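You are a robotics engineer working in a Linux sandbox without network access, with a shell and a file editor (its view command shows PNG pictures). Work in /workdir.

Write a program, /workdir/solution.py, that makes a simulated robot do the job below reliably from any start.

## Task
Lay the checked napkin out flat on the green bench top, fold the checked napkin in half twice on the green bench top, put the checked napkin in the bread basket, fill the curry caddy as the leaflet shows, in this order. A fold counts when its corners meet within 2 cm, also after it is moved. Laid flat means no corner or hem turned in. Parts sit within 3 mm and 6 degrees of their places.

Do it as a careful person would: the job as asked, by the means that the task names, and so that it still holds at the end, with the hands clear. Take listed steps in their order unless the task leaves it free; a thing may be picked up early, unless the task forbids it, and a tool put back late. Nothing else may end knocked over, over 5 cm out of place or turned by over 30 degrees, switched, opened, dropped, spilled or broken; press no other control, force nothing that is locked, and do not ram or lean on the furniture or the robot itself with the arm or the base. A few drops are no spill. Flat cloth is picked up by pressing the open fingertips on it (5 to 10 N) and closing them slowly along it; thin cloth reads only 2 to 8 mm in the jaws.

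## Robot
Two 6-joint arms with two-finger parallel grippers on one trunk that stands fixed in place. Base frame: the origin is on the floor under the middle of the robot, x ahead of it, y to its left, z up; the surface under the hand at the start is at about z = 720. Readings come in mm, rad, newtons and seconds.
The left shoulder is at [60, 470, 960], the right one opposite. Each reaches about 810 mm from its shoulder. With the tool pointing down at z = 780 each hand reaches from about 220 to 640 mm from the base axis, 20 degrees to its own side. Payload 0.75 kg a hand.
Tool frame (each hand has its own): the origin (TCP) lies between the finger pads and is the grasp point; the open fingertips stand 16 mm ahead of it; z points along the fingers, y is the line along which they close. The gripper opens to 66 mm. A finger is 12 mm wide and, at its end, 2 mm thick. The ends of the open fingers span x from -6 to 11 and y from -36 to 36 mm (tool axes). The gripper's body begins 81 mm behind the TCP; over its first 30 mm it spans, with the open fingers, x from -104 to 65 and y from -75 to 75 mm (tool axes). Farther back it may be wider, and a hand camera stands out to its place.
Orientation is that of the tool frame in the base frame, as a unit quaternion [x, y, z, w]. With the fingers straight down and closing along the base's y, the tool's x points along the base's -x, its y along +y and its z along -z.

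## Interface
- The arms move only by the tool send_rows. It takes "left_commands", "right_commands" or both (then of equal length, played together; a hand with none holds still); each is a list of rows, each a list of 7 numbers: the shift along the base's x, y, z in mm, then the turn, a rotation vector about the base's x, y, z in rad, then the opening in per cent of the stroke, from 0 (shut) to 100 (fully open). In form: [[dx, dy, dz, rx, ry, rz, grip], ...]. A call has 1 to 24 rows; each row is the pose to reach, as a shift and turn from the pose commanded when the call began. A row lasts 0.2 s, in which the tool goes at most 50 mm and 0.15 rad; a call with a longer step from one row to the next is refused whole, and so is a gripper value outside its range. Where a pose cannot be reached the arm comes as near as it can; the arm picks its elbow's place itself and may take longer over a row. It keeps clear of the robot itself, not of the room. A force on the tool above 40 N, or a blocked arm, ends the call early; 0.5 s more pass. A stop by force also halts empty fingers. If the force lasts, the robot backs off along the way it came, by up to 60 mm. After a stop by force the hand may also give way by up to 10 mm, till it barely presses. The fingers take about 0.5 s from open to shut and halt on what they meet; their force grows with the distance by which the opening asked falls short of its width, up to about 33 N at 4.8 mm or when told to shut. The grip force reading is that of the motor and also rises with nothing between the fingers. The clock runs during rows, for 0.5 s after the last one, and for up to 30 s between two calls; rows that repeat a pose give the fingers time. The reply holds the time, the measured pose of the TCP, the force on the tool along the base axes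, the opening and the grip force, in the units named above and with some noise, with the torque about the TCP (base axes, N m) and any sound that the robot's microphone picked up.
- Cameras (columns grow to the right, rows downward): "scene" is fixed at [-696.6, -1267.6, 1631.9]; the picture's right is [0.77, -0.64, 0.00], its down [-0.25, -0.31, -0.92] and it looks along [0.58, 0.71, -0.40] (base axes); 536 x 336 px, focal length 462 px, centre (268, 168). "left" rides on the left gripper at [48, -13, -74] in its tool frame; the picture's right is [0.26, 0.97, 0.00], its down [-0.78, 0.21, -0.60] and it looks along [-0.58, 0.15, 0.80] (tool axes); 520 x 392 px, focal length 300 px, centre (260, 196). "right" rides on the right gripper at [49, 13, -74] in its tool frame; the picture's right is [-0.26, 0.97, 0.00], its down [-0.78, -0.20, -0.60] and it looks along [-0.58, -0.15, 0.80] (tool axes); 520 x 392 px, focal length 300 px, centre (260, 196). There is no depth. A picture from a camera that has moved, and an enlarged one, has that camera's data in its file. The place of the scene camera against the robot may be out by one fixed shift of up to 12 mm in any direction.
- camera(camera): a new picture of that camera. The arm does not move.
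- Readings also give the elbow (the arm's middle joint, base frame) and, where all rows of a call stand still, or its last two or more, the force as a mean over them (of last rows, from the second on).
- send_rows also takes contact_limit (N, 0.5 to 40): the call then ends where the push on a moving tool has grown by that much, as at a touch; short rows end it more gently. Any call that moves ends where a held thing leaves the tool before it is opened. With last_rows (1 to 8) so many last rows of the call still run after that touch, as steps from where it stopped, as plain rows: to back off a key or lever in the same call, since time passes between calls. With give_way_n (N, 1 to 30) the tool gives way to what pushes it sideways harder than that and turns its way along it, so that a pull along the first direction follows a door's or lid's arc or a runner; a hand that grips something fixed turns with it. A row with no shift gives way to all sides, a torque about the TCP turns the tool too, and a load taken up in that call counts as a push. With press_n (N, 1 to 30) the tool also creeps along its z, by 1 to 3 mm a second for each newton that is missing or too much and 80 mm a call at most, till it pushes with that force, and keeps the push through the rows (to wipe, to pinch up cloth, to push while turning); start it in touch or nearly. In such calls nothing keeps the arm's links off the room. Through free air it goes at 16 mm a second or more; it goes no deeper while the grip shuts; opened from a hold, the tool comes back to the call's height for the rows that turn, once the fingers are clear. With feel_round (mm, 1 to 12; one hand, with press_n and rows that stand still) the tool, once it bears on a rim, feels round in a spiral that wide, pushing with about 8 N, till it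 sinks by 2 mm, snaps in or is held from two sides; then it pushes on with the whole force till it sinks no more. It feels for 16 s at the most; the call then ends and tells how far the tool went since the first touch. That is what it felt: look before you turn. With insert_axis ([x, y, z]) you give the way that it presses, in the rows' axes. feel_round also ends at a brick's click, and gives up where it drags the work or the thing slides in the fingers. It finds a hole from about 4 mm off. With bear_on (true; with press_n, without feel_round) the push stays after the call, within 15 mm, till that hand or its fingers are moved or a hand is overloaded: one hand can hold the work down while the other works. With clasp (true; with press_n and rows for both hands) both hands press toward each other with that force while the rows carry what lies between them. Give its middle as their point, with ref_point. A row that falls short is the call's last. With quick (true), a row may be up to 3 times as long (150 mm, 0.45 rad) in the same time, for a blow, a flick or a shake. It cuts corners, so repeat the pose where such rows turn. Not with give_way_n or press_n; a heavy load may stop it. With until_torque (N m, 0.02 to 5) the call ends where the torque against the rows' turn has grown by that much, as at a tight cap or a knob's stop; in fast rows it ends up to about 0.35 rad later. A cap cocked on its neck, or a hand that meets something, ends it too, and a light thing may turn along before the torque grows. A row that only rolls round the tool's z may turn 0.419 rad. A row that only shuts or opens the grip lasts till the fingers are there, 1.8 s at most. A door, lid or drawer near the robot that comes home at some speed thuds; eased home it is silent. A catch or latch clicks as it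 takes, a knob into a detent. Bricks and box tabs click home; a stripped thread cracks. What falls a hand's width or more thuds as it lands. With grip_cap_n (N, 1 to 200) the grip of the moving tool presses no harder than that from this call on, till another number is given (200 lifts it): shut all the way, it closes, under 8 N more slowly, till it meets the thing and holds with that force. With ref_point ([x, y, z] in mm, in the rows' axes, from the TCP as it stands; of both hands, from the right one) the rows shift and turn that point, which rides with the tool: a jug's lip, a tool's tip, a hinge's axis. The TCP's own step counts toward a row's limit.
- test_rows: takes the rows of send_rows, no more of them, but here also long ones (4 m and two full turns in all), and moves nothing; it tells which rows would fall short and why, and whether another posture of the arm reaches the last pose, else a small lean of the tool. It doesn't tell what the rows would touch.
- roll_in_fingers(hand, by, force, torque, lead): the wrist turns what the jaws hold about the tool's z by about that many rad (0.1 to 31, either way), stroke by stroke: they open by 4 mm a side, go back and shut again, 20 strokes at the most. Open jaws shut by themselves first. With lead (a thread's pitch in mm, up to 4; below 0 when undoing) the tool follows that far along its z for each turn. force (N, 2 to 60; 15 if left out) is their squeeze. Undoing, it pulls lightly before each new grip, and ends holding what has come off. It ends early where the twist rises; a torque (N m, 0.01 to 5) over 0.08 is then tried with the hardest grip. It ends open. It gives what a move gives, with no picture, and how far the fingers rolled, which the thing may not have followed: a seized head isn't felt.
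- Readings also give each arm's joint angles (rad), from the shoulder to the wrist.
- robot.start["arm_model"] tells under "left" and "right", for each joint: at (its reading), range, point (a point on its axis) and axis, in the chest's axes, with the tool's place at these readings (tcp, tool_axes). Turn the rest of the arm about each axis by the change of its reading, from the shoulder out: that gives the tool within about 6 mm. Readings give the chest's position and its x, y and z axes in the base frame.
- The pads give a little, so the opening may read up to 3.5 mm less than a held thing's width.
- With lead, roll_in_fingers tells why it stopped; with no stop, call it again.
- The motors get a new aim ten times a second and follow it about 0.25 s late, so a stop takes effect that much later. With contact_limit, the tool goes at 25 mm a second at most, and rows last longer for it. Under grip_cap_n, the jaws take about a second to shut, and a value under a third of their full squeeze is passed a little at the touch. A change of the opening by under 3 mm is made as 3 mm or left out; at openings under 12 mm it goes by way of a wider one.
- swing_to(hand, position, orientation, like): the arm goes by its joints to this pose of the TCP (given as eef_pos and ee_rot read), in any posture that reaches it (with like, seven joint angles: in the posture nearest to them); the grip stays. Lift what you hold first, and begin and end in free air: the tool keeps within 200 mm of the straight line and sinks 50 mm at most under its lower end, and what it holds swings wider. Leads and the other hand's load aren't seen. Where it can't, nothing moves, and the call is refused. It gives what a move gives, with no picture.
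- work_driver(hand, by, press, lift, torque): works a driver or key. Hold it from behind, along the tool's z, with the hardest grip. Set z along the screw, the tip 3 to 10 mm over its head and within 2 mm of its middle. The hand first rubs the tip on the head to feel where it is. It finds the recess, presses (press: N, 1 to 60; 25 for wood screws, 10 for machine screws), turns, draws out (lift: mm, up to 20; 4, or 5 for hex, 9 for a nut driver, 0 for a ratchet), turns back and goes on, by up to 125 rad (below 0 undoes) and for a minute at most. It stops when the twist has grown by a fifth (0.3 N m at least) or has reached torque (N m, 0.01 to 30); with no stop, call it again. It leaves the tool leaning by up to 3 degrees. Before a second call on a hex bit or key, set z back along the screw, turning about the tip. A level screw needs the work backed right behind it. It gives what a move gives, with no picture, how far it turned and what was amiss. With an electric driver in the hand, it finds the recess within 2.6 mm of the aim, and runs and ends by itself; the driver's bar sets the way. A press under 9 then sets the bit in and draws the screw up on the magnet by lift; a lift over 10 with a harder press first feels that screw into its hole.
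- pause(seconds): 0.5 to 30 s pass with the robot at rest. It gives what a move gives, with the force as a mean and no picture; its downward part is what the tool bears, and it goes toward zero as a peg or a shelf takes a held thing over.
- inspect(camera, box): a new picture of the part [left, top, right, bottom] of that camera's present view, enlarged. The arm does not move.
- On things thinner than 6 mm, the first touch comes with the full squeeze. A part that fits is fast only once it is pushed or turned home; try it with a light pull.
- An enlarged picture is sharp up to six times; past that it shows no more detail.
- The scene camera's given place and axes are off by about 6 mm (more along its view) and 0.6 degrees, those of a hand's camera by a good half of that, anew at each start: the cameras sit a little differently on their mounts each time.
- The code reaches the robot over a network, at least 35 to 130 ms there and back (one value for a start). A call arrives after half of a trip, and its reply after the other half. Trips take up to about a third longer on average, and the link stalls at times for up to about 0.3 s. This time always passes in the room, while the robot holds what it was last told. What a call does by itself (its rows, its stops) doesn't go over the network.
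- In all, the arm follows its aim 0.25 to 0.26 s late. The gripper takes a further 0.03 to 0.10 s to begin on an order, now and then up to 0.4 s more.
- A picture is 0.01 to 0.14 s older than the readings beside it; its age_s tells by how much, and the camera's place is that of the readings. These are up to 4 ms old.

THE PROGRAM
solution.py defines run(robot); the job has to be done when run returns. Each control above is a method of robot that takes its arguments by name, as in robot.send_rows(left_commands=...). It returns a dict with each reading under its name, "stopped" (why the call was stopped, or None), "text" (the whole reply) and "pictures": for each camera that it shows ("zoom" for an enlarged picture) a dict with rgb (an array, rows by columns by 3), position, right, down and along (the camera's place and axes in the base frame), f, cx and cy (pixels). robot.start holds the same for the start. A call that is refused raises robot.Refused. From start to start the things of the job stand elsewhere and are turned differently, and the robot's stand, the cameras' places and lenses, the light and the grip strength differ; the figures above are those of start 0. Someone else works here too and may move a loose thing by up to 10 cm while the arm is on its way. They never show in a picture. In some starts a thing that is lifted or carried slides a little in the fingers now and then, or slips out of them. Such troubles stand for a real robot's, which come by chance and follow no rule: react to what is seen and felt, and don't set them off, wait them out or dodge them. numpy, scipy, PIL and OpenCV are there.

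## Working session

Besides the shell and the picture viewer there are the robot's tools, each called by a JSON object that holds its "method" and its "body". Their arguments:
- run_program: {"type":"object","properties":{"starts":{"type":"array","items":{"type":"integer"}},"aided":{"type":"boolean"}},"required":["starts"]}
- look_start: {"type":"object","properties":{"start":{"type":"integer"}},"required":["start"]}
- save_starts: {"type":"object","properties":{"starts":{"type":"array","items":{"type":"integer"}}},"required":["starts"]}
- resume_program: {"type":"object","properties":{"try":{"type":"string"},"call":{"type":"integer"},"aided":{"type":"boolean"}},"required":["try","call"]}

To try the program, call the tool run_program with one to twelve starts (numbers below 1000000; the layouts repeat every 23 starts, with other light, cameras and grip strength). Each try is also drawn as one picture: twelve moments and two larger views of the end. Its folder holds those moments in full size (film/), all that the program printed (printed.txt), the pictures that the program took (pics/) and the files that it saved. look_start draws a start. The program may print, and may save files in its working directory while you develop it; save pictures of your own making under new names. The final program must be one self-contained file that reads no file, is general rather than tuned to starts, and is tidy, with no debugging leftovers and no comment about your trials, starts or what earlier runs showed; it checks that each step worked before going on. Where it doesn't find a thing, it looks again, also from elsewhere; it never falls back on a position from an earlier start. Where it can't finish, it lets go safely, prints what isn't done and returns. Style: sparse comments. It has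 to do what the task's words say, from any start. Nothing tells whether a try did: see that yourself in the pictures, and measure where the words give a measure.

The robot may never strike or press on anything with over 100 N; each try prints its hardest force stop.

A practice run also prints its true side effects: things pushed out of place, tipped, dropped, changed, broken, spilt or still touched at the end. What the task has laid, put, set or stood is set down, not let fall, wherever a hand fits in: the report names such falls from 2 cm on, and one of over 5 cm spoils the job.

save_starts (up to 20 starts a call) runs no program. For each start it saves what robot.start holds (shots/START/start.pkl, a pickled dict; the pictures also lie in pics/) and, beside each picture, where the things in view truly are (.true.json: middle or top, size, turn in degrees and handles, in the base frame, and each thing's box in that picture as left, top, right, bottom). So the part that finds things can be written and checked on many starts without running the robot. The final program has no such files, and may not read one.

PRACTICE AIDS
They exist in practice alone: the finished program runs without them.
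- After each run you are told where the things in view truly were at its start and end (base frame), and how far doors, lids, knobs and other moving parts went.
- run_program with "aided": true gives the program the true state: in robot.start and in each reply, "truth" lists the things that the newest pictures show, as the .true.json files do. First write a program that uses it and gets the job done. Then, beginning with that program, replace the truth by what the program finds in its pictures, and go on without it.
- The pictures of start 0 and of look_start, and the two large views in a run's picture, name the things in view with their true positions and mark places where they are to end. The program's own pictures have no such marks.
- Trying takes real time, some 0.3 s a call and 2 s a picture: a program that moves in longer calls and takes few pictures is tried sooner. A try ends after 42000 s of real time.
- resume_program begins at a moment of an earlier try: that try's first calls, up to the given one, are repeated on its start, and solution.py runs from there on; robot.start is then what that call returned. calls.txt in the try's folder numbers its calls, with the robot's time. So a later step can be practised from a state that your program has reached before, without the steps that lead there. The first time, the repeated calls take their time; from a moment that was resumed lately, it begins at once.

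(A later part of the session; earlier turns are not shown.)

```bash
cd /workdir; cat src/f_parts.py; cat src/z_main.py; cat exp/t23.py
```

```text
# ---------------------------------------------------------------- pots and lids

# how far the fingertips reach down past the measured circle
GRIP_DEPTH = {"pot": 23.0, "lid": -5.0}
GRIP_WIDTH = {"pot": (38.0, 53.0), "lid": (8.0, 19.0)}
# how deep each part goes into its seat
SEAT_DEPTH = {"pot": 12.0, "lid": 6.0}
KNOB_RADIUS, KNOB_HEIGHT = 8.0, 13.5
PART_LEANS = (0, 0.12, -0.12, 0.24, -0.24, 0.36, -0.36, 0.48)


class Parts:
    """Finds, lifts and sets down pots and lids with the left hand."""

    def __init__(self, rig, bench):
        self.rig, self.bench = rig, bench

    def clear(self, tip, r):
        return can_reach("left", tip, r) and self.bench.headroom("left", tip, r) > 6

    def travel(self, tip, r, opening, quick=True):
        rig = self.rig
        rig.rise(["left"], 125)
        a, b = joints_at("left", *rig.pose("left")), joints_at("left", tip, r)
        direct = all(self.clear(*pose_at("left", a + (b - a) * t)) for t in (0.25, 0.5, 0.75))
        if not (direct and rig.swing({"left": (tip, r, opening)}, quick)):
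            rig.swing({"left": (*HOME["left"][:2], opening)}, quick)
            rig.swing({"left": (tip, r, opening)}, quick)

    def attitude(self, xy, key, leans=PART_LEANS):
        """The turn of the hand with most room at xy, as (room, yaw, lean)."""
        bench, options = self.bench, []
        toward = bearing("left", xy)
        for lean in leans:
            for yaw in toward + np.arange(-2.4, 2.41, 0.2):
                r = tool(yaw, lean)
                if not (self.clear(above(xy, 12), r) and can_reach("left", above(xy, 125), r)):
                    continue
                fingers = xy + np.outer([-48, -36, 36, 48], perp(heading(yaw)))
                room = min(bench.to_parts(fingers, key).min() - 8, bench.headroom("left", above(xy, 12), r) - 4, 18)
                if bench.to_caddy(xy) > 0:
                    room = min(room, bench.to_caddy(fingers).min() - 4)
                if bench.cloth:
                    room = min(room, np.maximum(bench.cloth.distance(fingers), -10).min() + 4)
                options.append((room - 12 * abs(lean) - 2.5 * abs(yaw - toward), yaw, lean))
            if options and max(options)[0] > 12:
                break
        return max(options, default=None)

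    def in_caddy(self, key):
        return self.bench.to_caddy(self.bench.parts[key]) < 0

    def spot(self, key, near, view, on_pot=False):
        """The middle of a part's circle in space, with its distance taken from its size."""
        radius, height = ROUND[key[0]][0], near[2] - BENCH
        fit = fit_round(view, *key, near[:2], height, reach=10.0)
        if fit is not None and on_pot:
            fit = fit_edge(view, fit[0], radius, height, 6, 0.09)
        if fit is None or fit[2] < 0.4 or abs(fit[1] / radius - 1) > 0.14:
            return None
        return view.p + (above(fit[0], height) - view.p) * radius / fit[1]

    def search(self, key):
        """Looks for a part from above, first where it was last seen."""
        bench = self.bench
        last = [bench.parts[key]] if key in bench.parts else []
        for xy in last + [vec(x, y) for y in (420, 230, 540, 30) for x in (340, 520)]:
            self.travel(*viewpoint("left", xy, 400))
            if key in bench.note(self.rig.look("left")):
                return
        raise Failed("the %s %s was not found" % key[::-1])

    def find_caddy(self):
        for shift in ((0, 0), (0, 90), (0, -90), (-90, 0)):
            self.travel(*viewpoint("left", self.bench.caddy()[:2] + shift, 430))
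            if self.bench.note_caddy(self.rig.look("left")):
                return
        raise Failed("the caddy was not found")

    def holds(self, kind):
        return GRIP_WIDTH[kind][0] < self.rig.opening("left") < GRIP_WIDTH[kind][1]

    def pick(self, key, leans=PART_LEANS):
        """Takes a part up. Returns the hand's lean and where the part's circle lies from the fingertips."""
        rig, kind, lost = self.rig, key[0], key not in self.bench.parts
        for _ in range(7):
            if lost:
                self.search(key)
            raised = self.in_caddy(key)
            at = above(self.bench.parts[key], SEATED[kind] + 3 if raised else ROUND[kind][1])
            best = self.attitude(at[:2], key, leans) or self.attitude(at[:2], key)
            if best is None:
                raise Failed("the %s %s is out of reach" % key[::-1])
            r = tool(*best[1:])
            self.travel(at - (135 + BENCH - at[2]) * r[:, 2], r, STROKE)
            at = self.spot(key, at, rig.look("left"), raised and kind == "lid")
            if at is not None:
                rig.go("left", (at - (30 if kind == "pot" else 42) * r[:, 2], r), step=35)
                at = self.spot(key, at, rig.look("left"), raised and kind == "lid")
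            lost = at is None
            if lost:
                continue
            self.bench.parts[key] = at[:2]
            # the pads meet the part 8 mm behind the fingertips
            tip = at - (GRIP_DEPTH[kind] - 8) * UP + 8 * r[:, 2]
            rig.go("left", (tip - 26 * r[:, 2], r, STROKE if kind == "pot" else 36))
            if rig.settle("left", tip, r, 2.0):
                rig.set_grip({"left": 0}, grip_cap_n=30)
            tip, r = rig.pose("left")
            if self.holds(kind):
                rig.go("left", (tip + 25 * UP, r), (above(tip, 125), r), step=30)
                if self.holds(kind):
                    return best[2], (at - tip) @ r * vec(1, 0, 1)
            rig.set_grip({"left": STROKE})
        raise Failed("the %s %s could not be lifted" % key[::-1])

    def set_down(self, key, tip, r, depth=0.0):
        """Lowers the held part to its place, feels for its seat if it stays on the rim, and lets go."""
        rig, kind = self.rig, key[0]
        rig.glide("left", tip + (depth + 4) * UP, r, (30, 15, 7, 2.5, 0) if depth else (25, 0))
        if not self.holds(kind):
            rig.set_grip({"left": STROKE})
            self.search(key)
            return False
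        rig.touch(["left"], 3, 7 if depth else 4)
        if kind == "pot" and depth and rig.pose("left")[0][2] > tip[2] + 6:
            rig.set_grip({"left": 0}, 2, press_n=5, feel_round=4, **DOWN)
        rig.set_grip({"left": 62 if kind == "pot" else 34}, 2)
        tip, r = rig.pose("left")
        rig.go("left", (tip - 30 * r[:, 2], r), (tip - 70 * r[:, 2], r, STROKE), step=30)
        return True

    def parking(self, key, lean):
        """A free place for a part, out of the napkin's way, and the hand's turn there."""
        bench = self.bench
        places = MAP[::3, ::3].reshape(-1, 2)
        places = places[(places[:, 1] > bench.work[1]) & (bench.to_work(places) > 85) & (places[:, 0] > max(bench.front + 45, 265))]
        room = np.min([bench.to_parts(places, key) - 25, bench.to_caddy(places) - 20,
                       on_map(bench.to_wall, places) - 60, on_map(bench.to_leaflet, places) - 70], 0)
        if bench.cloth:
            room = np.minimum(room, bench.cloth.distance(places) - 30)
        for i in np.argsort(0.03 * np.linalg.norm(places - bench.parts[key], axis=1) - np.minimum(room, 35))[:120]:
            best = room[i] > 8 and self.attitude(places[i], key, (0,)) and self.attitude(places[i], key, (lean,))
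            if best:
                return places[i], tool(*best[1:])
        raise Failed("there is no room to put the %s %s aside" % key[::-1])

    def park(self, key, lean, offset):
        xy, r = self.parking(key, lean)
        tip = above(xy, ROUND[key[0]][1]) - r @ offset
        self.travel(above(tip, 125), r, 0, quick=False)
        if not self.holds(key[0]):
            self.search(key)
            return False
        self.bench.parts[key] = xy
        return self.set_down(key, tip, r)

    def move_aside(self, key):
        if not any(self.park(key, *self.pick(key)) for _ in range(4)):
            raise Failed("the %s %s could not be put aside" % key[::-1])

    def sighting(self, target, yaw, lean):
        """A pose from which the target shows just beyond the held part."""
        shift, turn = self.rig.arms["left"].lens()
        for more, height in itertools.product((0, 0.1, 0.2, 0.3, -0.1), (135, 160)):
            r = tool(yaw, lean + more)
            ray, to_tip = r @ turn @ vec(0, -0.56, 1), TIP * r[:, 2] - r @ shift
            tip = target + to_tip - ray * (target[2] + to_tip[2] - BENCH - height) / ray[2]
            if self.clear(tip, r):
                return tip, r
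        return None

    def aim(self, key, under, lean, offset):
        """Looks at the seat and at the part in the fingers. Returns the part's goal and the hand's turn and tip there."""
        rig = self.rig
        target = above(self.bench.parts[under], SEATED[under[0]])
        best = self.attitude(target[:2], key, (lean,))
        pose = best and self.sighting(target, *best[1:])
        if not pose:
            return None
        self.travel(*pose, 0, quick=False)
        view, (tip, r) = rig.look("left"), rig.pose("left")
        seen, target = self.spot(key, tip + r @ offset, view), self.spot(under, target, view)
        if target is None:
            return None
        offset = offset if seen is None else (seen - tip) @ r
        goal, r = target + (SEATED[key[0]] - SEATED[under[0]]) * UP, tool(*best[1:])
        return goal, r, goal - r @ offset

    def sits(self, key, goal):
        view = self.rig.look("left")
        seen = self.spot(key, goal, view, key[0] == "lid")
        if seen is None:
            self.search(key)
            return False
        self.bench.parts[key] = seen[:2]
        if key[0] == "pot":
            return norm((seen - goal)[:2]) < 3.5 and seen[2] - goal[2] < 9
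        knob = fit_edge(view, seen[:2], KNOB_RADIUS, seen[2] - BENCH + KNOB_HEIGHT, 4, 0.09)[0]
        return norm((seen - goal)[:2]) < 4 and seen[2] - goal[2] < 4 and norm(knob - seen[:2]) < 1.6

    def seat(self, key):
        """Puts a pot in its ring or a lid on its pot. One that does not sit is first stood on the bench again."""
        under = ("ring" if key[0] == "pot" else "pot", key[1])
        for _ in range(7):
            leans = [a for a in PART_LEANS if self.attitude(self.bench.parts[under], key, (a,))]
            held = self.pick(key, leans)
            plan = None if self.in_caddy(key) else self.aim(key, under, *held)
            if not self.holds(key[0]):
                self.search(key)
            elif plan is None:
                self.park(key, *held)
                self.find_caddy()
            elif self.set_down(key, plan[2], plan[1], SEAT_DEPTH[key[0]]):
                self.bench.parts[key] = plan[0][:2]
                if self.sits(key, plan[0]):
                    return
        raise Failed("the %s %s does not sit in its place" % key[::-1])

    def fill_caddy(self):
        for key in LOOSE:
            self.seat(key)


# ---------------------------------------------------------------- the job

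# fingertips and attitude of each hand for the first look round
SURVEY = ((((300, 450, 1085), 0, -0.35), ((300, -220, 1085), 0.5, -0.15)),
          (((400, 480, 1005), 0.9, -0.3), ((335, 25, 1065), 1.2, 0.45)),
          (((300, 330, 1045), -0.5, -0.25), ((280, -40, 965), 0.6, 0.1)),
          (((280, 440, 1135), -0.2, -0.2), ((276, -138, 1195), 1.73, 0.2, 0.06)),
          (((275, 190, 1190), -0.09, 0.31, -1.93), ((350, -300, 1085), 0.9, -0.3)),
          (((388, 75, 1230), 1.24, 0.92, -1.62), ((330, -330, 985), 0.2, -0.3)))


def survey(rig):
    """Looks over the bench with both hands and fits the arms to the pictures."""
    views = [rig.look(h) for h in HANDS]
    for shift in ((0, 0, 0), (30, 50, -40), (20, -50, -60)):
        for stop in SURVEY:
            rig.swing({h: (vec(*s[0]) + shift, tool(*s[1:]), STROKE) for h, s in zip(HANDS, stop)})
            views += [rig.look(h) for h in HANDS]
        parts, basket = calibrate(rig.arms, views)
        if basket is not None and all(("ring", c) in parts for c in COLOURS):
            return Bench(views, parts, basket)
    raise Failed("the basket or the caddy was not found")


STEPS = ("laying the napkin flat", "the first fold", "the second fold", "putting the napkin in the basket", "filling the caddy")


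def run(robot):
    rig, napkin = Rig(robot), None
    try:
        bench = survey(rig)
        parts = Parts(rig, bench)
        napkin = Napkin(rig, bench, parts, Basket(rig, bench))
        napkin.put_away()
        rig.home(["right"])
        parts.fill_caddy()
        print("The job is done.")
    except Exception as trouble:
        print("Stopped: %s. Not done: %s." % (trouble, ", ".join(STEPS[napkin.steps_done if napkin else 0:])))
        with contextlib.suppress(robot.Refused):
            rig.let_go()
    with contextlib.suppress(robot.Refused):
        rig.home()
MOCK='mock' in os.getcwd()
def quad(tag,s):
    if not aided(): return
    snap(tag,['right']); C=true3(); a=heading(s.facing); L=np.c_[-C[:,:2]@a,C[:,:2]@perp(a),C[:,2]-720]; L[:,:2]-=L[:,:2].mean(0)
    print('QUAD %-10s'%tag,'len',L[:,0].round().astype(int),'lat',L[:,1].round().astype(int),'z',L[:,2].round().astype(int),'D',spread_of()[-1],'#%d'%G['spy'].n)
_level=Hold.level
def level(s,hands):
    n=G['spy'].n; _level(s,hands); G.setdefault('z0',{}).update({h:s.rig.pose(h)[0][2] for h in hands}); print('     level n',G['spy'].n-n,*['%s %.2f'%(h[0],s.rig.moment(h)[:2]@perp(heading(s.spots[h][1]))) for h in hands])
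Hold.level=level
_shut=Hold.shut_at
def shut(s,heights):
    n=G['spy'].n; _shut(s,heights); print('BITE n',G['spy'].n-n,*['%s want %.1f got %.1f o%.1f |'%(h[0],z-G['z0'][h],s.rig.pose(h)[0][2]-G['z0'][h],s.rig.opening(h)) for h,z in heights.items()],'#%d'%G['spy'].n)
Hold.shut_at=shut
_ap=Hold.approach
def ap(s,*a,**k):
    if aided(): G['C0']=true3()[:,:2]
    _ap(s,*a,**k)
Hold.approach=ap
_td=Hold.touch_down
def td(s,hands,*a):
    if s.turned and hands==['right']:
        snap('begun',['right'])
        if aided(): print('BEGUN mv',((true3()[:,:2]-G['C0'])@heading(s.facing)).round())
    _td(s,hands,*a)
    if len(hands)<len(s.hands): show('both')
Hold.touch_down=td
traced(Hold,'pinch_double',up,quiet=True)
traced(Hold,'wipe')
_tm=Napkin.take_midline
def tm(s,hold,ok):
    if aided(): print('MID','half' if hold.turned else 'flat','jaws',*[s.rig.opening(h) for h in HANDS],'mv',((true3()[:,:2]-G['C0'])@heading(hold.facing)).round(),'#%d'%G['spy'].n)
    r=_tm(s,hold,ok); print('     taken',r); return r
Napkin.take_midline=tm
_fling=Hold.fling
def fling(s,*a):
    if s.turned: quad('hang',s)
    _fling(s,*a)
    if s.turned: quad('fling',s)
Hold.fling=fling
traced(Napkin,'smooth_corner')
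traced(Hold,'scoop',lambda s,a,r:(show('scooped',s.hands),quad('scooped',s)))
def body(rig):
    G['bench']=bench=survey(rig); spy=G['spy']; print('survey t=%.0f'%spy.t,len(bench.parts),bench.front,bench.work,bench.basket); save_state()
    parts=Parts(rig,bench); nap=Napkin(rig,bench,parts,Basket(rig,bench))
    global PATIENCE
    if aided(): PATIENCE=50 if MOCK else 600; G['limit']=330 if MOCK else 1150
    try: nap.put_away(); print('STOWED t=%.0f'%spy.t); pairs('end')
    except Failed as e:
        print('Failed napkin',e); nap.look()
    rig.home(['right']); parts.fill_caddy(); rig.home(); print('DONE')
```

```bash
cd /workdir; for s in 23 25 28 29; do echo "== $s"; grep -n -A70 -E "STOWED|Failed napkin" runs/053_start$s/log.txt | grep -v -E "^[0-9]+-  File|\^\^|Traceback" | cut -c1-200 | head -60; done; ls runs/053_start25 runs/053_start25/pics | head -40
```

```text
== 23
206:STOWED t=478
207-PAIRS end [ 344 -268    5] d[ 3 -3  2] 5 | [ 345 -264    8] d[ 6 -8 -3] 10 | D [4, 4, 5, 7, 8, 10]
208-   search #368-370 t=484 ((pot yellow)) -> None
209-   search #374-377 t=490 ((pot yellow)) -> None
210-  pick #366-385 t=498 ((pot yellow) (0 0.12 -0.12 0.24 -0.24 0.36 -0.36 0.48)) -> (0 [  0.2   0.  -24.1])
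211-  aim #385-387 t=501 ((pot yellow) (ring yellow) 0 [  0.2   0.  -24.1]) -> ([387.  493.7 777.1] M [386.1 493.6 753.4])
212-   ! call 394 t=522.8 seat.set_down ['the left tool went since the first touch: [-3.9, -0.4, -6.3]', 'stopped in row 2 (left hand): it sank and bears again, or is held from two sides; the commande
213-  set_down #387-396 t=526 ((pot yellow) [386.1 493.6 753.4] M 12.00) -> True
214-  sits #396-397 t=526 ((pot yellow) [387.  493.7 777.1]) -> True
215- seat #366-397 t=526 ((pot yellow)) -> None
216-  pick #397-405 t=533 ((pot red) (0 0.12 -0.12 0.24 -0.24 0.36 -0.36 0.48)) -> (-0.36 [  5.4   0.  -23.1])
217-  aim #405-407 t=535 ((pot red) (ring red) -0.36 [  5.4   0.  -23.1]) -> ([384.1 422.4 776.1] M [384.1 423.6 752.8])
218-   ! call 414 t=552.5 seat.set_down ['the left tool went since the first touch: [-2.5, 2.8, -5.4]', 'stopped in row 2 (left hand): it sank and bears again, or is held from two sides; the commanded
219-  set_down #407-416 t=555 ((pot red) [384.1 423.6 752.8] M 12.00) -> True
220-  sits #416-417 t=555 ((pot red) [384.1 422.4 776.1]) -> False
221-  pick #417-426 t=564 ((pot red) (0 0.12 -0.12 0.24 -0.24 0.36 -0.36 0.48)) -> (0 [ -0.2  -0.  -24.3])
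222-   set_down #427-432 t=572 ((pot red) [275.8 320.1 737.7] M) -> True
223-  park #426-432 t=572 ((pot red) 0 [ -0.2  -0.  -24.3]) -> True
224-  find_caddy #432-435 t=574 () -> None
225-  pick #435-443 t=582 ((pot red) (0 0.12 -0.12 0.24 -0.24 0.36 -0.36 0.48)) -> (0 [ -0.7   0.  -24.4])
226-  aim #443-445 t=584 ((pot red) (ring red) 0 [ -0.7   0.  -24.4]) -> ([381.7 423.1 777.3] M [382.7 422.7 753.6])
227-   ! call 452 t=605.0 seat.set_down ['the left tool went since the first touch: [-2.2, 1.3, -10.1]', 'stopped in row 2 (left hand): it sank and bears again, or is held from two sides; the commande
228-  set_down #445-454 t=608 ((pot red) [382.7 422.7 753.6] M 12.00) -> True
229-  sits #454-455 t=608 ((pot red) [381.7 423.1 777.3]) -> True
230- seat #397-455 t=608 ((pot red)) -> None
231-  pick #455-464 t=616 ((pot green) (0 0.12 -0.12 0.24 -0.24 0.36 -0.36 0.48)) -> (0 [  0.1   0.  -23.1])
232-  aim #464-466 t=618 ((pot green) (ring green) 0 [  0.1   0.  -23.1]) -> ([376.4 350.2 774. ] M [376.7 350.2 751.2])
233-   ! call 473 t=640.6 seat.set_down ['the left tool went since the first touch: [-3.7, 3.4, -4.2]']
234-  set_down #466-475 t=644 ((pot green) [376.7 350.2 751.2] M 12.00) -> True
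235-  sits #475-476 t=644 ((pot green) [376.4 350.2 774. ]) -> False
236-  pick #476-484 t=651 ((pot green) (0 0.12 -0.12 0.24 -0.24 0.36 -0.36 0.48)) -> (0 [ -1.3   0.  -23.5])
237-   set_down #485-490 t=659 ((pot green) [274.9 320.7 738.5] M) -> True
238-  park #484-490 t=659 ((pot green) 0 [ -1.3   0.  -23.5]) -> True
239-  find_caddy #490-493 t=661 () -> None
240-  pick #493-501 t=669 ((pot green) (0 0.12 -0.12 0.24 -0.24 0.36 -0.36 0.48)) -> (0 [  0.2   0.  -23.5])
241-  aim #501-503 t=671 ((pot green) (ring green) 0 [  0.2   0.  -23.5]) -> None
242-   set_down #504-509 t=678 ((pot green) [276.2 319.9 738.5] M) -> True
243-  park #503-509 t=678 ((pot green) 0 [  0.2   0.  -23.5]) -> True
244-  find_caddy #509-512 t=681 () -> None
245-  pick #512-521 t=690 ((pot green) (0 0.12 -0.12 0.24 -0.24 0.36 -0.36 0.48)) -> (0 [  1.2  -0.  -24. ])
246-  aim #521-523 t=691 ((pot green) (ring green) 0 [  1.2  -0.  -24. ]) -> None
247-   set_down #524-529 t=699 ((pot green) [277.  319.3 738. ] M) -> True
248-  park #523-529 t=699 ((pot green) 0 [  1.2  -0.  -24. ]) -> True
249-  find_caddy #529-532 t=701 () -> None
250-  pick #532-541 t=710 ((pot green) (0 0.12 -0.12 0.24 -0.24 0.36 -0.36 0.48)) -> (0 [  0.6  -0.  -24.4])
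251-  aim #541-543 t=712 ((pot green) (ring green) 0 [  0.6  -0.  -24.4]) -> None
252-   set_down #544-549 t=719 ((pot green) [276.5 319.6 737.6] M) -> True
253-  park #543-549 t=719 ((pot green) 0 [  0.6  -0.  -24.4]) -> True
254-  find_caddy #549-552 t=722 () -> None
255-  pick #552-560 t=730 ((pot green) (0 0.12 -0.12 0.24 -0.24 0.36 -0.36 0.48)) -> (0 [ -0.7   0.  -24.6])
256-  aim #560-562 t=732 ((pot green) (ring green) 0 [ -0.7   0.  -24.6]) -> ([373.6 349.1 773.1] M [374.6 348.9 748.9])
257-   ! call 569 t=754.4 seat.set_down ['the left tool went since the first touch: [-3.0, 3.3, -6.6]']
258-  set_down #562-571 t=757 ((pot green) [374.6 348.9 748.9] M 12.00) -> True
259-  sits #571-572 t=757 ((pot green) [373.6 349.1 773.1]) -> False
260-  pick #572-582 t=765 ((pot green) (0 0.12 -0.12 0.24 -0.24 0.36 -0.36 0.48)) -> (0 [  0.6  -0.  -24.8])
261-   set_down #583-588 t=773 ((pot green) [276.5 319.7 737.2] M) -> True
262-  park #582-588 t=773 ((pot green) 0 [  0.6  -0.  -24.8]) -> True
263-  find_caddy #588-591 t=776 () -> None
264- seat #455-591 t=776 ((pot green)) -> EXC
267-    try: body(rig)
== 25
169:STOWED t=398
170-PAIRS end [ 356 -217    5] d[-8  6  0] 10 | [ 345 -217   10] d[ -2 -15  -5] 16 | D [8, 10, 12, 15, 19, 21]
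171-   search #303-322 t=424 ((pot yellow)) -> EXC
172-  pick #301-322 t=424 ((pot yellow) (0 0.12 -0.12 0.24 -0.24 0.36 -0.36 0.48)) -> EXC
173- seat #301-322 t=424 ((pot yellow)) -> EXC
176-    try: body(rig)
179-    rig.home(['right']); parts.fill_caddy(); rig.home(); print('DONE')
182-    self.seat(key)
185-    try: r=f(self,*a,**k); return r
188-    held = self.pick(key, leans)
190-    try: r=f(self,*a,**k); return r
193-    self.search(key)
196-    try: r=f(self,*a,**k); return r
199-    raise Failed("the %s %s was not found" % key[::-1])
200-<run_path>.Failed: the yellow pot was not found
201-END t=424 real 3832
== 28
241:STOWED t=548
242-PAIRS end [ 328 -248    5] d[5 3 0] 6 | [ 348 -239    5] d[-24  -6   1] 25 | D [5, 5, 9, 16, 21, 24]
243-  pick #381-390 t=559 ((pot yellow) (0 0.12 -0.12 0.24 -0.24 0.36 -0.36 0.48)) -> (0 [ -0.3   0.  -24.3])
244-  aim #390-392 t=561 ((pot yellow) (ring yellow) 0 [ -0.3   0.  -24.3]) -> ([393.8 447.7 778.1] M [393.6 446.6 756.3])
245-   ! call 399 t=577.6 seat.set_down ['the left tool went since the first touch: [0.2, -0.2, -10.1]', 'stopped in row 2 (left hand): it sank and bears again, or is held from two sides; the commande
246-  set_down #392-401 t=581 ((pot yellow) [393.6 446.6 756.3] M 12.00) -> True
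247-  sits #401-402 t=581 ((pot yellow) [393.8 447.7 778.1]) -> True
248- seat #381-402 t=581 ((pot yellow)) -> None
249-  pick #402-410 t=588 ((pot red) (0 0.12 -0.12 0.24 -0.24 0.36 -0.36 0.48)) -> (0 [ -0.4   0.  -22.5])
250-  aim #410-412 t=591 ((pot red) (ring red) 0 [ -0.4   0.  -22.5]) -> ([393.8 375.9 778.1] M [394.1 375.4 755.6])
251-   ! call 419 t=615.5 seat.set_down ['the left tool went since the first touch: [0.3, 1.2, 0.1]']
252-  set_down #412-421 t=618 ((pot red) [394.1 375.4 755.6] M 12.00) -> True
253-  sits #421-422 t=618 ((pot red) [393.8 375.9 778.1]) -> True
254- seat #402-422 t=618 ((pot red)) -> None
255-   search #426-449 t=652 ((pot green)) -> EXC
256-  pick #422-449 t=652 ((pot green) (0 0.12 -0.12 0.24 -0.24 0.36 -0.36 0.48)) -> EXC
257- seat #422-449 t=652 ((pot green)) -> EXC
260-    try: body(rig)
263-    rig.home(['right']); parts.fill_caddy(); rig.home(); print('DONE')
266-    self.seat(key)
269-    try: r=f(self,*a,**k); return r
272-    held = self.pick(key, leans)
274-    try: r=f(self,*a,**k); return r
277-    self.search(key)
280-    try: r=f(self,*a,**k); return r
283-    raise Failed("the %s %s was not found" % key[::-1])
284-<run_path>.Failed: the green pot was not found
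285-END t=652 real 5904
== 29
271:STOWED t=567
272-PAIRS end [ 340 -233    7] d[15  7 -2] 17 | [ 342 -228    5] d[1 0 1] 1 | D [1, 5, 5, 12, 13, 16]
273-   search #445-447 t=574 ((pot yellow)) -> None
274-   ! call 455 t=582.2 seat.pick ['heard: thud', 'stopped in row 4 (left hand): the held thing left the tool; the commanded pose is now the measured one']
275-   search #458-460 t=587 ((pot yellow)) -> None
276-   search #462-464 t=590 ((pot yellow)) -> None
277-   search #466-468 t=594 ((pot yellow)) -> None
278-   search #472-475 t=600 ((pot yellow)) -> None
279-  pick #443-477 t=602 ((pot yellow) (0 0.12 -0.12 0.24 -0.24 0.36 -0.36 0.48)) -> EXC
280- seat #443-477 t=602 ((pot yellow)) -> EXC
283-    try: body(rig)
286-    rig.home(['right']); parts.fill_caddy(); rig.home(); print('DONE')
289-    self.seat(key)
292-    try: r=f(self,*a,**k); return r
295-    held = self.pick(key, leans)
297-    try: r=f(self,*a,**k); return r
300-    raise Failed("the %s %s could not be lifted" % key[::-1])
301-<run_path>.Failed: the yellow pot could not be lifted
302-END t=602 real 5456
runs/053_start25:
calls.txt
film
film.png
log.pkl
log.txt
pics
printed.txt
solution.py
state.pkl
times.pkl

runs/053_start25/pics:
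000_left.json
000_left.png
000_right.json
000_right.png
000_scene.json
000_scene.png
001_left.json
001_left.png
002_right.json
002_right.png
004_left.json
004_left.png
005_right.json
005_right.png
007_left.json
007_left.png
008_right.json
008_right.png
011_left.json
011_left.png
012_right.json
012_right.png
014_left.json
014_left.png
015_right.json
015_right.png
017_left.json
```

```bash
cd /workdir; cat src/b_view.py src/d_bench.py
```

```text
# ---------------------------------------------------------------- calibration

def nominal_mount(h):
    s = SIDE[h]
    right = unit(vec(-0.2558 * s, 0.9667, 0))
    along = vec(-0.5769, -0.1526 * s, 0.8025)
    along = unit(along - (along @ right) * right)
    return vec(48.5, 12.8 * s, -73.5), np.column_stack([right, np.cross(along, right), along])


class Arm:
    """How one arm and its camera truly lie against the motors' readings."""
    # joint zeros, give under weight, camera shift, camera turn
    SPREAD = vec(.012, .012, .015, .04, .04, .05, .001, .0015, .015, .015, 2.5, 2.5, 2.5, .008, .008, .008)

    def __init__(self, h):
        self.h = h
        self.x = np.zeros(16)
        self.mount = nominal_mount(h)

    def true(self, q, load=None):
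        load = weight_torques(self.h, q) if load is None else load
        c = chain(self.h, q + self.x[:6] + np.r_[0, self.x[6:10], 0] * load)
        return c[2], c[5]

    def lens(self):
        return self.mount[0] + self.x[10:13], self.mount[1] @ rot(self.x[13:])

    def reading_for(self, tip, r):
        """The joint readings at which the fingertips truly stand at this pose."""
        q = joints_at(self.h, tip, r)
        return q - self.x[:6] - np.r_[0, self.x[6:10], 0] * weight_torques(self.h, q)


# ---------------------------------------------------------------- pictures

def sample(img, uv, outside=0.0):
    uv = np.asarray(uv, np.float32)
    flat = uv.reshape(-1, 1, 2) if uv.ndim != 3 else uv
    out = cv2.remap(img.astype(np.float32), flat, None, cv2.INTER_LINEAR, borderValue=(outside,) * 4)
    return out.reshape(uv.shape[:-1] + img.shape[2:])


class View:
    """A hand camera's picture, with its colours taken against the bench's."""

    def __init__(self, arm, pic, tint=None):
        self.arm = arm
        self.f, self.c = pic["f"], vec(pic["cx"], pic["cy"])
        r = np.column_stack([pic["right"], pic["down"], pic["along"]]) @ arm.mount[1].T
        self.q = ik(arm.h, np.asarray(pic["position"], float) - r @ arm.mount[0], r)
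        self.load = weight_torques(arm.h, self.q)
        self.rgb = cv2.GaussianBlur(np.asarray(pic["rgb"], np.float32), (0, 0), 0.7)
        log = np.log(self.rgb + 8)
        a, b = log[..., 0] - log[..., 1], log[..., 2] - log[..., 1]
        green = (a < -0.03) & (a > -0.35) & (b < -0.05) & (b > -0.35) & (self.rgb[..., 1] > 45)
        if tint is not None:
            green &= np.hypot(a - tint[0], b - tint[1]) < 0.09
        if green.sum() > 3000 or tint is None:
            tint = [float(np.median(v[green])) if green.any() else v0
                    for v, v0 in ((a, -0.15), (b, -0.18), (self.rgb[..., 1], 110.0))]
        self.tint = tint
        self.a, self.b = a - tint[0], b - tint[1]
        self.light = self.rgb[..., 1] / tint[2]
        dark = (self.rgb.max(2) < 0.6 * tint[2]) & (abs(self.a - 0.17) < 0.13) & (self.b > 0.02)
        dark = cv2.morphologyEx(dark.astype(np.uint8), cv2.MORPH_OPEN, np.ones((5, 5), np.uint8))
        count, label, stats, _ = cv2.connectedComponentsWithStats(dark)
        self.dark = ((stats[:, 4] > 1200) & (np.arange(count) > 0))[label]
        self.free = 1.0 - cv2.dilate(self.dark.astype(np.float32), np.ones((7, 7), np.uint8))
        self.place()

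    def place(self):
        (p, r), (shift, turn) = self.arm.true(self.q, self.load), self.arm.lens()
        self.p, self.r = p + r @ shift, r @ turn

    def project(self, points):
        c = (np.asarray(points, float) - self.p) @ self.r
        return np.where(c[..., 2:] > 5, c[..., :2] / np.maximum(c[..., 2:], 5) * self.f + self.c, -1e4)

    def rays(self, uv):
        n = (np.asarray(uv, float) - self.c) / self.f
        return np.concatenate([n, np.ones_like(n[..., :1])], -1) @ self.r.T

    def onto(self, uv, height=0.0):
        d = self.rays(uv)
        return (self.p + d * (BENCH + height - self.p[2]) / np.minimum(d[..., 2:], -0.02))[..., :2]

    def pixels(self, xy, height=0.0):
        xy = np.asarray(xy, float)
        return self.project(np.concatenate([xy, np.full_like(xy[..., :1], BENCH + height)], -1))

    def mask(self, kind):
        a, b = self.a, self.b
        if kind == "bench":
            return (np.hypot(a - 0.01, b) < 0.1) & ~self.dark
        if kind == "red":
            return (a > 0.6) & (b > -0.6)
        if kind == "yellow":
            return (b < -0.48) & (a > 0.22) & (a < 0.65)
        if kind == "green":
            return (a < -0.1) | ((b < -0.18) & (a < 0.16))
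        if kind == "wood":
            return (abs(a - 0.42) < 0.16) & (b < -0.12) & (b > -0.55)
        if kind == "grey":
            return (abs(a - 0.2) < 0.12) & (b > 0.0) & ~self.dark
        return (a > 0.15) & (b > -0.07) & ~self.dark

    def vivid(self, colour):
        """How bright and pure a part's colour is, with the bench near zero."""
        red, green, blue = np.moveaxis(self.rgb * np.exp([-self.tint[0], 0, -self.tint[1]]) / self.tint[2], 2, 0)
        return {"red": red - green, "yellow": green - blue, "green": green - red}[colour]


# ---------------------------------------------------------------- pots, lids and rings

COLOURS = ("yellow", "red", "green")
# radius and height of the circle that is measured
ROUND = {"lid": (25.0, 8.5), "ring": (26.8, 24.0), "pot": (22.3, 42.0)}
SEATED = {"ring": 24.0, "pot": 54.0, "lid": 56.5}
TURN = np.array([heading(a) for a in np.linspace(0, 2 * math.pi, 48, endpoint=False)])


def fit_circle(points, centre, radius, slack=1.0):
    x = np.r_[centre, radius]
    for _ in range(8):
        d = points - x[:2]
        dist = np.linalg.norm(d, axis=1)
        miss = dist - x[2]
        w = 1 / (1 + (miss / slack) ** 2)
        jac = np.c_[d / dist[:, None], np.ones(len(d))]
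        hold = np.diag([1e-3, 1e-3, 0.3])
        x += np.linalg.solve(jac.T @ (jac * w[:, None]) + hold, jac.T @ (w * miss) + hold @ vec(0, 0, radius - x[2]))
    return x[:2], x[2], abs(np.linalg.norm(points - x[:2], axis=1) - x[2])


def fit_round(view, kind, colour, xy, height=None, reach=7.0):
    """Centre, radius and share of the outline found, for a rim or a lid near xy."""
    radius = ROUND[kind][0]
    height = ROUND[kind][1] if height is None else height
    vivid = view.vivid(colour)
    grain = max(0.5, norm(above(xy, height) - view.p) / view.f)
    half = max(2.0, 1.6 * grain)

    def response(centres, radii):
        def ring(r):
            uv = view.pixels(centres[:, None] + TURN[None] * np.reshape(r, (-1, 1, 1)), height)
            return sample(vivid, uv), sample(view.free, uv) > 0.99
        (inner, ok1), (outer, ok2) = ring(radii - half), ring(radii + half)
        if kind == "lid":
            return inner - outer, ok1 & ok2
        return ring(radii)[0] - (inner + outer) / 2, ok1 & ok2

    steps = np.arange(-reach, reach + 0.1, 1.0)
    grid = np.array([(i, j, k) for i in steps for j in steps for k in (-0.07, 0, 0.07)])
    value, ok = response(xy + grid[:, :2], radius * (1 + grid[:, 2]))
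    best = grid[np.argmax((np.clip(value, -0.05, 0.2) * ok).sum(1))]
    xy, found = xy + best[:2], radius * (1 + best[2])
    share = 0.0
    for span in (2.5, 1.5):
        radii = found + np.linspace(-1, 1, 21) * max(span, 1.3 * grain)
        value, ok = response(xy[None], radii)
        weight = np.maximum(value - 0.6 * value.max(0), 0)
        peak = value.argmax(0)
        good = ok.all(0) & (value.max(0) > 0.025) & (peak > 0) & (peak < 20)
        if good.sum() < 14:
            return None
        at = (weight * radii[:, None]).sum(0)[good] / weight.sum(0)[good]
        xy, found, miss = fit_circle(xy + TURN[good] * at[:, None], xy, radius, 0.5 * grain)
        share = (miss < 0.4 + 0.5 * grain).sum() / len(TURN)
    return xy, found, share


def fit_edge(view, xy, radius, height, reach, play):
    """Centre, radius and clearness of a level circle that shows as a step in colour, near xy."""
    log = np.log(view.rgb + 8)
    half = max(0.35, 1.1 * norm(above(xy, height) - view.p) / view.f)
    best = np.r_[xy, radius]
    for step, span, spread in ((0.5, reach, play * radius), (0.15, 0.6, 0.3)):
        steps = np.arange(-span, span + 0.01, step)
        grid = best + np.array(list(itertools.product(steps, steps, np.linspace(-spread, spread, 11))))
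        inner, outer = [view.pixels(grid[:, None, :2] + TURN * (grid[:, 2, None, None] + d), height) for d in (-half, half)]
        free = (sample(view.free, inner) > 0.99) & (sample(view.free, outer) > 0.99)
        jump = np.minimum(np.linalg.norm(sample(log, inner) - sample(log, outer), axis=2), 0.6)
        score = (np.sqrt(jump) * free).sum(1) / (free.sum(1) + 3)
        best = grid[score.argmax()]
    return best[:2], best[2], score.max()


def share_of(view, kind, xy, radius, height):
    uv = view.pixels(xy + TURN * radius, height)
    free = sample(view.free, uv) > 0.99
    return float(sample(view.mask(kind), uv)[free].mean()) if free.sum() > 8 else 0.0


def looks_like(view, kind, colour, xy, scale=1.0):
    radius, height = ROUND[kind]
    if kind == "ring":
        hole = max(share_of(view, "wood", xy, 6, z) for z in (12, 24))
        return hole * min(1.0, 4 * share_of(view, "bench", xy, 56 * scale, 8))
    around = min(1.0, 2 * max(share_of(view, "bench", xy, r * scale, height / 2) for r in (40, 56)))
    if kind == "lid":
        knob = max(share_of(view, "grey", xy, 3, z) for z in (20, 24))
        return around * knob * share_of(view, colour, xy, 20 * scale, height)
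    return around * min(share_of(view, colour, xy, r * scale, height) for r in (3, 10, 22))


def find_parts(view):
    """The pots, lids and rings in a picture: {(kind, colour): (xy, quality)}."""
    found = {}
    for colour in COLOURS:
        blobs = cv2.morphologyEx(view.mask(colour).astype(np.uint8), cv2.MORPH_CLOSE, np.ones((3, 3), np.uint8))
        for outline in cv2.findContours(blobs, cv2.RETR_EXTERNAL, cv2.CHAIN_APPROX_NONE)[0]:
            if len(outline) < 30:
                continue
            for kind, (radius, height) in ROUND.items():
                pts = view.onto(cv2.convexHull(outline)[:, 0], height)
                centre, size = cv2.minEnclosingCircle(pts.astype(np.float32))
                out = np.array(centre) - view.p[:2]
                if not 19 < size < 75 or norm(out) > 2.2 * (view.p[2] - BENCH):
                    continue
                guess = centre + unit(out) * max(0.0, size - radius - 2) * (kind != "lid")
                fit = fit_round(view, kind, colour, guess)
                if fit is None or abs(fit[1] / radius - 1) > 0.17 or fit[2] < 0.45:
                    continue
                like = looks_like(view, kind, colour, fit[0], fit[1] / radius)
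                if like > 0.5:
                    if like * fit[2] > found.get((kind, colour), (0, 0))[1]:
                        found[kind, colour] = fit[0], like * fit[2], fit[1]
                    break
    return found


# ---------------------------------------------------------------- fingers and basket

def finger_marks(h, views):
    """Each open finger's tip and a point far back on its inner edge, in the left camera's pixels."""
    dark = (np.mean([v.dark for v in views], 0) > 0.6).astype(np.uint8)
    dark = dark if h == "left" else np.ascontiguousarray(dark[:, ::-1])
    outline = np.vstack(cv2.findContours(dark, cv2.RETR_LIST, cv2.CHAIN_APPROX_NONE)[0])[:, 0].astype(float)

    def edge(a, b):
        a, d = vec(*a), unit(vec(*b) - a)
        length = norm(vec(*b) - a)
        along = (outline - a) @ d
        pts = outline[(along > 0) & (along < length) & (abs((outline - a) @ perp(d)) < 26)]
        if len(pts) < 40:
            return None
        for limit in (8, 3, 1.5):
            line = cv2.fitLine(pts.astype(np.float32), cv2.DIST_L1, 0, 0.01, 0.01).ravel().astype(float)
            pts = pts[abs((pts - line[2:]) @ perp(line[:2])) < limit]
        return line[2:], line[:2]

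    marks = []
    for inner, top in ((((135, 165), (30, 370)), ((10, 118), (120, 110))),
                       (((358, 230), (385, 380)), ((395, 178), (505, 235)))):
        inner, top = edge(*inner), edge(*top)
        if inner is None or top is None:
            return None
        t = np.linalg.solve(np.column_stack([inner[1], -top[1]]), top[0] - inner[0])[0]
        marks += [inner[0] + t * inner[1], inner[0] + inner[1] * (370 - inner[0][1]) / inner[1][1]]
    return np.array(marks)


BASKET, BASKET_FOOT, BASKET_TOP, BASKET_ROUND = 229.8, 215.5, 29.5, 23.0


def box_distance(xy, pose, half, corner=0.0):
    """Signed distance of points from a rectangle with rounded corners at pose (x, y, yaw)."""
    d = abs((np.asarray(xy) - pose[:2]) @ rz(pose[2])[:2, :2]) - (np.asarray(half) - corner)
    return np.linalg.norm(np.maximum(d, 0), axis=-1) + np.minimum(d.max(-1), 0) - corner


def basket_edge(view):
    """Pixels where the wicker meets the bench."""
    wicker = (view.a > 0.22) & (view.a < 0.65) & (view.b < -0.12) & (view.b > -0.9)
    wicker = cv2.morphologyEx(wicker.astype(np.uint8), cv2.MORPH_OPEN, np.ones((3, 3), np.uint8))
    bench = cv2.blur(view.mask("bench").astype(np.float32), (9, 9))
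    edge = []
    for outline in cv2.findContours(wicker, cv2.RETR_EXTERNAL, cv2.CHAIN_APPROX_NONE)[0]:
        uv = outline[:, 0].astype(float)
        xy = view.onto(uv, BASKET_TOP)
        mid = xy.mean(0)
        if cv2.contourArea(xy.astype(np.float32)) < 6000 or mid[1] > 50 or not 200 < mid[0] < 800:
            continue
        inside = (uv > 2).all(1) & (uv < vec(*wicker.shape[::-1]) - 3).all(1)
        steep = np.linalg.norm(xy - view.p[:2], axis=1) < 1.2 * (view.p[2] - BENCH)
        edge.append(uv[(sample(bench, uv) > 0.15) & (sample(view.free, uv) > 0.99) & inside & steep])
    return np.vstack(edge + [np.zeros((0, 2))])


def off_basket(view, uv, pose):
    """How far these pixels lie outside the basket's outline, in mm."""
    return np.minimum(box_distance(view.onto(uv, BASKET_TOP), pose, BASKET / 2, BASKET_ROUND),
                      box_distance(view.onto(uv, 2.0), pose, BASKET_FOOT / 2, BASKET_ROUND))


def fit_basket(edges):
    """The basket's pose from (view, edge pixels) pairs, or None where they do not fix it."""
    edges = [(v, uv[::1 + len(uv) // 60]) for v, uv in edges if len(uv) > 40]
    if not edges:
        return None
    mid = np.vstack([v.onto(uv, BASKET_TOP) for v, uv in edges]).mean(0)
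    fits = [least_squares(lambda pose: np.concatenate([off_basket(v, uv, pose) for v, uv in edges]), [*(mid + shift), yaw],
                          loss="soft_l1", f_scale=3, x_scale=[100, 100, 1], max_nfev=15)
            for yaw in (0, 0.5, 1.05) for shift in (vec(0, -10), vec(50, -60), vec(-50, -60))]
    best = min(fits, key=lambda f: f.cost)
    firm = np.linalg.eigvalsh(best.jac[:, :2].T @ best.jac[:, :2])[0] > 0.5
    return best.x if firm and np.median(abs(best.fun)) < 15 else None


# ---------------------------------------------------------------- fitting the arms to what they see

RING_PITCH = 72.0
FINGER_MARKS = np.array([[3.95, -33, 30.83], [-4.97, -33, -53.49], [2.83, 33, 34.65], [-14.16, 33, -42.42]])


def off_fingers(arm, marks):
    flip = vec(1, -SIDE[arm.h], 1)
    shift, turn = arm.lens()
    c = (FINGER_MARKS * flip - shift) @ turn
    uv = c[:, :2] / c[:, 2:] * 300.2 * flip[1::-1] + vec(260, 196)
    across = [perp(unit(marks[i + 1] - marks[i])) for i in (0, 2)]
    return np.r_[uv[0] - marks[0], uv[2] - marks[2], (uv[1] - marks[1]) @ across[0], (uv[3] - marks[3]) @ across[1]]


def calibrate(arms, views):
    """Fits both arms, the parts and the basket to the pictures. Returns the parts' places and the basket's pose."""
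    seen = [(v, key, v.pixels(xy, ROUND[key[0]][1]), xy, good)
            for v in views for key, (xy, good, _) in find_parts(v).items()]
    places = {}
    for key in {s[1] for s in seen}:
        mine = [s for s in seen if s[1] == key]
        places[key] = max(mine, key=lambda s: sum(t[4] / (1 + (norm(s[3] - t[3]) / 25) ** 2) for t in mine))[3]
    seen = [s for s in seen if norm(s[3] - places[s[1]]) < 25 + 0.15 * norm(above(s[3]) - s[0].p)]
    keys = sorted(places)
    edges = [(v, uv[::1 + len(uv) // 24]) for v in views for uv in [basket_edge(v)] if len(uv) > 60]
    basket = fit_basket([(v, basket_edge(v)) for v in views])
    marks = {h: finger_marks(h, [v for v in views if v.arm is arms[h]]) for h in HANDS}
    rings = [keys.index(("ring", c)) for c in COLOURS if ("ring", c) in places]
    groups = [(v, [keys.index(s[1]) for s in seen if s[0] is v], np.array([s[2] for s in seen if s[0] is v])) for v in views]
    heights = vec(*[BENCH + ROUND[k[0]][1] for k in keys])

    def residual(x):
        out = [x[:32]]
        for i, h in enumerate(HANDS):
            arms[h].x = x[16 * i:16 * i + 16] * Arm.SPREAD
            if marks[h] is not None:
                out.append(off_fingers(arms[h], marks[h]) / 1.5)
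        points = np.c_[x[35:].reshape(-1, 2), heights]
        for v, index, uv in groups:
            v.place()
            if index:
                out.append(soften((v.project(points[index]) - uv).ravel() / 0.5))
        if basket is not None:
            out += [soften(off_basket(v, uv, x[32:35] * vec(1, 1, 0.01)) / 2.5) for v, uv in edges]
        if len(rings) == 3:
            out.append(soften((vec(*[norm(points[rings[1]] - points[i]) for i in rings[::2]]) - RING_PITCH) / 0.3))
        return np.concatenate(out)

    def soften(e):
        return np.sign(e) * scale * np.sqrt(np.log1p((e / scale) ** 2))

    x = np.r_[np.concatenate([arms[h].x / Arm.SPREAD for h in HANDS]),
              np.zeros(3) if basket is None else basket * vec(1, 1, 100), np.ravel([places[k] for k in keys])]
    for scale in (30.0, 6.0, 2.0):
        x = least_squares(residual, x, method="lm", max_nfev=4 * len(x)).x
    residual(x)
    return dict(zip(keys, x[35:].reshape(-1, 2))), None if basket is None else x[32:35] * vec(1, 1, 0.01)


# ---------------------------------------------------------------- the bench and what stands on it

CELL = 4.0
MAP = np.dstack(np.meshgrid(np.arange(120, 820, CELL), np.arange(-640, 820, CELL), indexing="ij"))
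LOOSE = [(kind, colour) for kind in ("pot", "lid") for colour in COLOURS]
CADDY_HALF = (110.0, 38.0)
NAPKIN = 330.0
# where both hands can work close together: the middle of the napkin folded once, and the second fold
HALF_PLACE, QUARTER_PLACE = vec(390, 55, 0.45), vec(420, 35, -0.6)


def disc(cells):
    return cv2.getStructuringElement(cv2.MORPH_ELLIPSE, (cells, cells))


def opened(mask, cells):
    return cv2.morphologyEx(mask.astype(np.uint8), cv2.MORPH_OPEN, disc(cells)) > 0


def largest(mask, weight=None):
    count, label = cv2.connectedComponents(mask.astype(np.uint8), connectivity=4)
    size = np.bincount(label.ravel(), (mask if weight is None else mask & weight).ravel(), count)
    return (label == size.argmax()) & mask


def filled_hull(mask):
    out = np.zeros(mask.shape, np.uint8)
    if mask.any():
        cv2.fillConvexPoly(out, cv2.convexHull(np.argwhere(mask)[:, ::-1].astype(np.int32)), 1)
    return out > 0


def distance_to(mask):
    return CELL * (ndimage.distance_transform_edt(~mask) - ndimage.distance_transform_edt(mask))


def on_map(field, xy):
    return sample(field, (np.asarray(xy)[..., 1::-1] - MAP[0, 0, ::-1]) / CELL, 999.0)


class Bench:
    """The bench top as a map, with the places of the things on it."""

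    def __init__(self, views, parts, basket):
        self.parts, self.basket = parts, basket
        free = np.zeros(MAP.shape[:2], bool)
        for v in views:
            uv = v.pixels(MAP)
            seen = (sample(v.free, uv) > 0.99) & (np.linalg.norm(MAP - v.p[:2], axis=2) < 1.3 * (v.p[2] - BENCH))
            free |= seen & (sample(v.mask("bench"), uv) > 0.9)
        top = filled_hull(largest(opened(free, 5)))
        self.front = float(np.median(MAP[top.argmax(0), 0, 0][top.any(0)])) + 8
        self.to_wall = distance_to(~top[len(top) // 2][None].repeat(len(top), 0))
        self.right_end = float(MAP[0, (self.to_wall[0] > 0).argmax(), 1])
        known = self.to_parts(MAP) < 12
        known |= self.to_caddy(MAP) < 12
        known |= box_distance(MAP, basket, BASKET / 2) < 15
        holes = opened(top & ~free & ~known, 7)
        # the leaflet is the large thing at the back
        back = largest(holes, MAP[..., 0] > 700)
        self.to_leaflet = distance_to(filled_hull(back & (MAP[..., 0] > 560)))
        self.work = self.work_place()
        self.cloth = None

    def note(self, view):
        """Takes over the places of the pots and lids in a picture, and tells which they are."""
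        found = {}
        for key, (xy, *_) in find_parts(view).items():
            raised = view.onto(view.pixels(xy, ROUND[key[0]][1]), SEATED[key[0]])
            if key in LOOSE and on_map(self.to_leaflet, xy) > 0:
                found[key] = raised if self.to_caddy(raised) < -8 else xy
        self.parts.update(found)
        return found

    def note_caddy(self, view):
        """Follows the caddy, with what stands in it, to where the picture shows its board."""
        last = self.caddy()
        wood = opened(sample(view.mask("wood"), view.pixels(MAP, 12)) > 0.5, 2) & (self.to_leaflet > 5)
        board = largest(cv2.dilate(wood.astype(np.uint8), disc(5)) > 0, wood & (self.to_caddy(MAP) < 110)) & wood
        if board.sum() < 150:
            return False
        centre, size, turn = cv2.minAreaRect(MAP[board].astype(np.float32))
        if abs(max(size) - 2 * CADDY_HALF[0]) > 20 or abs(min(size) - 2 * CADDY_HALF[1]) > 15:
            return False
        turn = wrap(math.radians(turn + 90 * (size[1] > size[0])) - last[2], math.pi)
        self.parts.update({k: centre + rz(turn)[:2, :2] @ (xy - last[:2])
                           for k, xy in self.parts.items() if self.to_caddy(xy) < 0})
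        return True

    def caddy(self):
        rings = np.array([self.parts["ring", c] for c in COLOURS])
        return np.r_[rings.mean(0), angle(rings[2] - rings[0])]

    def to_caddy(self, xy):
        return box_distance(xy, self.caddy(), CADDY_HALF)

    def to_work(self, xy):
        """How far xy is from where the napkin will lie, open or folded."""
        return np.minimum(box_distance(xy, np.r_[self.work, 0], NAPKIN / 2),
                          box_distance(xy, HALF_PLACE, (NAPKIN / 4, NAPKIN / 2)) + 12)

    def to_parts(self, xy, but=None):
        others = [self.parts[k] for k in LOOSE if k in self.parts and k != but] + [vec(9999, 0)]
        return np.linalg.norm(np.asarray(xy)[..., None, :] - np.array(others), axis=-1).min(-1) - 25

    def headroom(self, h, tip, r):
        """How far the hand and forearm stay from the walls and the leaflet, which slopes back."""
        balls = hand_balls(h, tip, r)
        height = balls[:, 2] - BENCH - balls[:, 3] / 2
        leaflet = on_map(self.to_leaflet, balls[:, :2] - np.outer(np.minimum(0.33 * height, 80), (1, 0)))
        return float((np.minimum(np.maximum(leaflet, height - 260), on_map(self.to_wall, balls)) - balls[:, 3]).min())

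    def work_place(self):
        """Where the open napkin has most room, near the middle between the arms."""
        rim = np.array([p for u in np.linspace(-1, 1, 17) for p in ((u, 1), (1, u))]) * NAPKIN / 2
        places = [vec(x, y) for x in np.arange(395, 460, 5.0) for y in np.arange(-60, 70, 5.0)]
        return max(places, key=lambda c: min(self.to_caddy(c + rim).min(), 40)
                   + min(on_map(self.to_leaflet, c + rim).min(), 18)
                   + 3 * min(c[0] - NAPKIN / 2 - self.front, 4) - 0.1 * abs(c[1] - max(20, self.right_end + 450)) - 0.1 * c[0])
```

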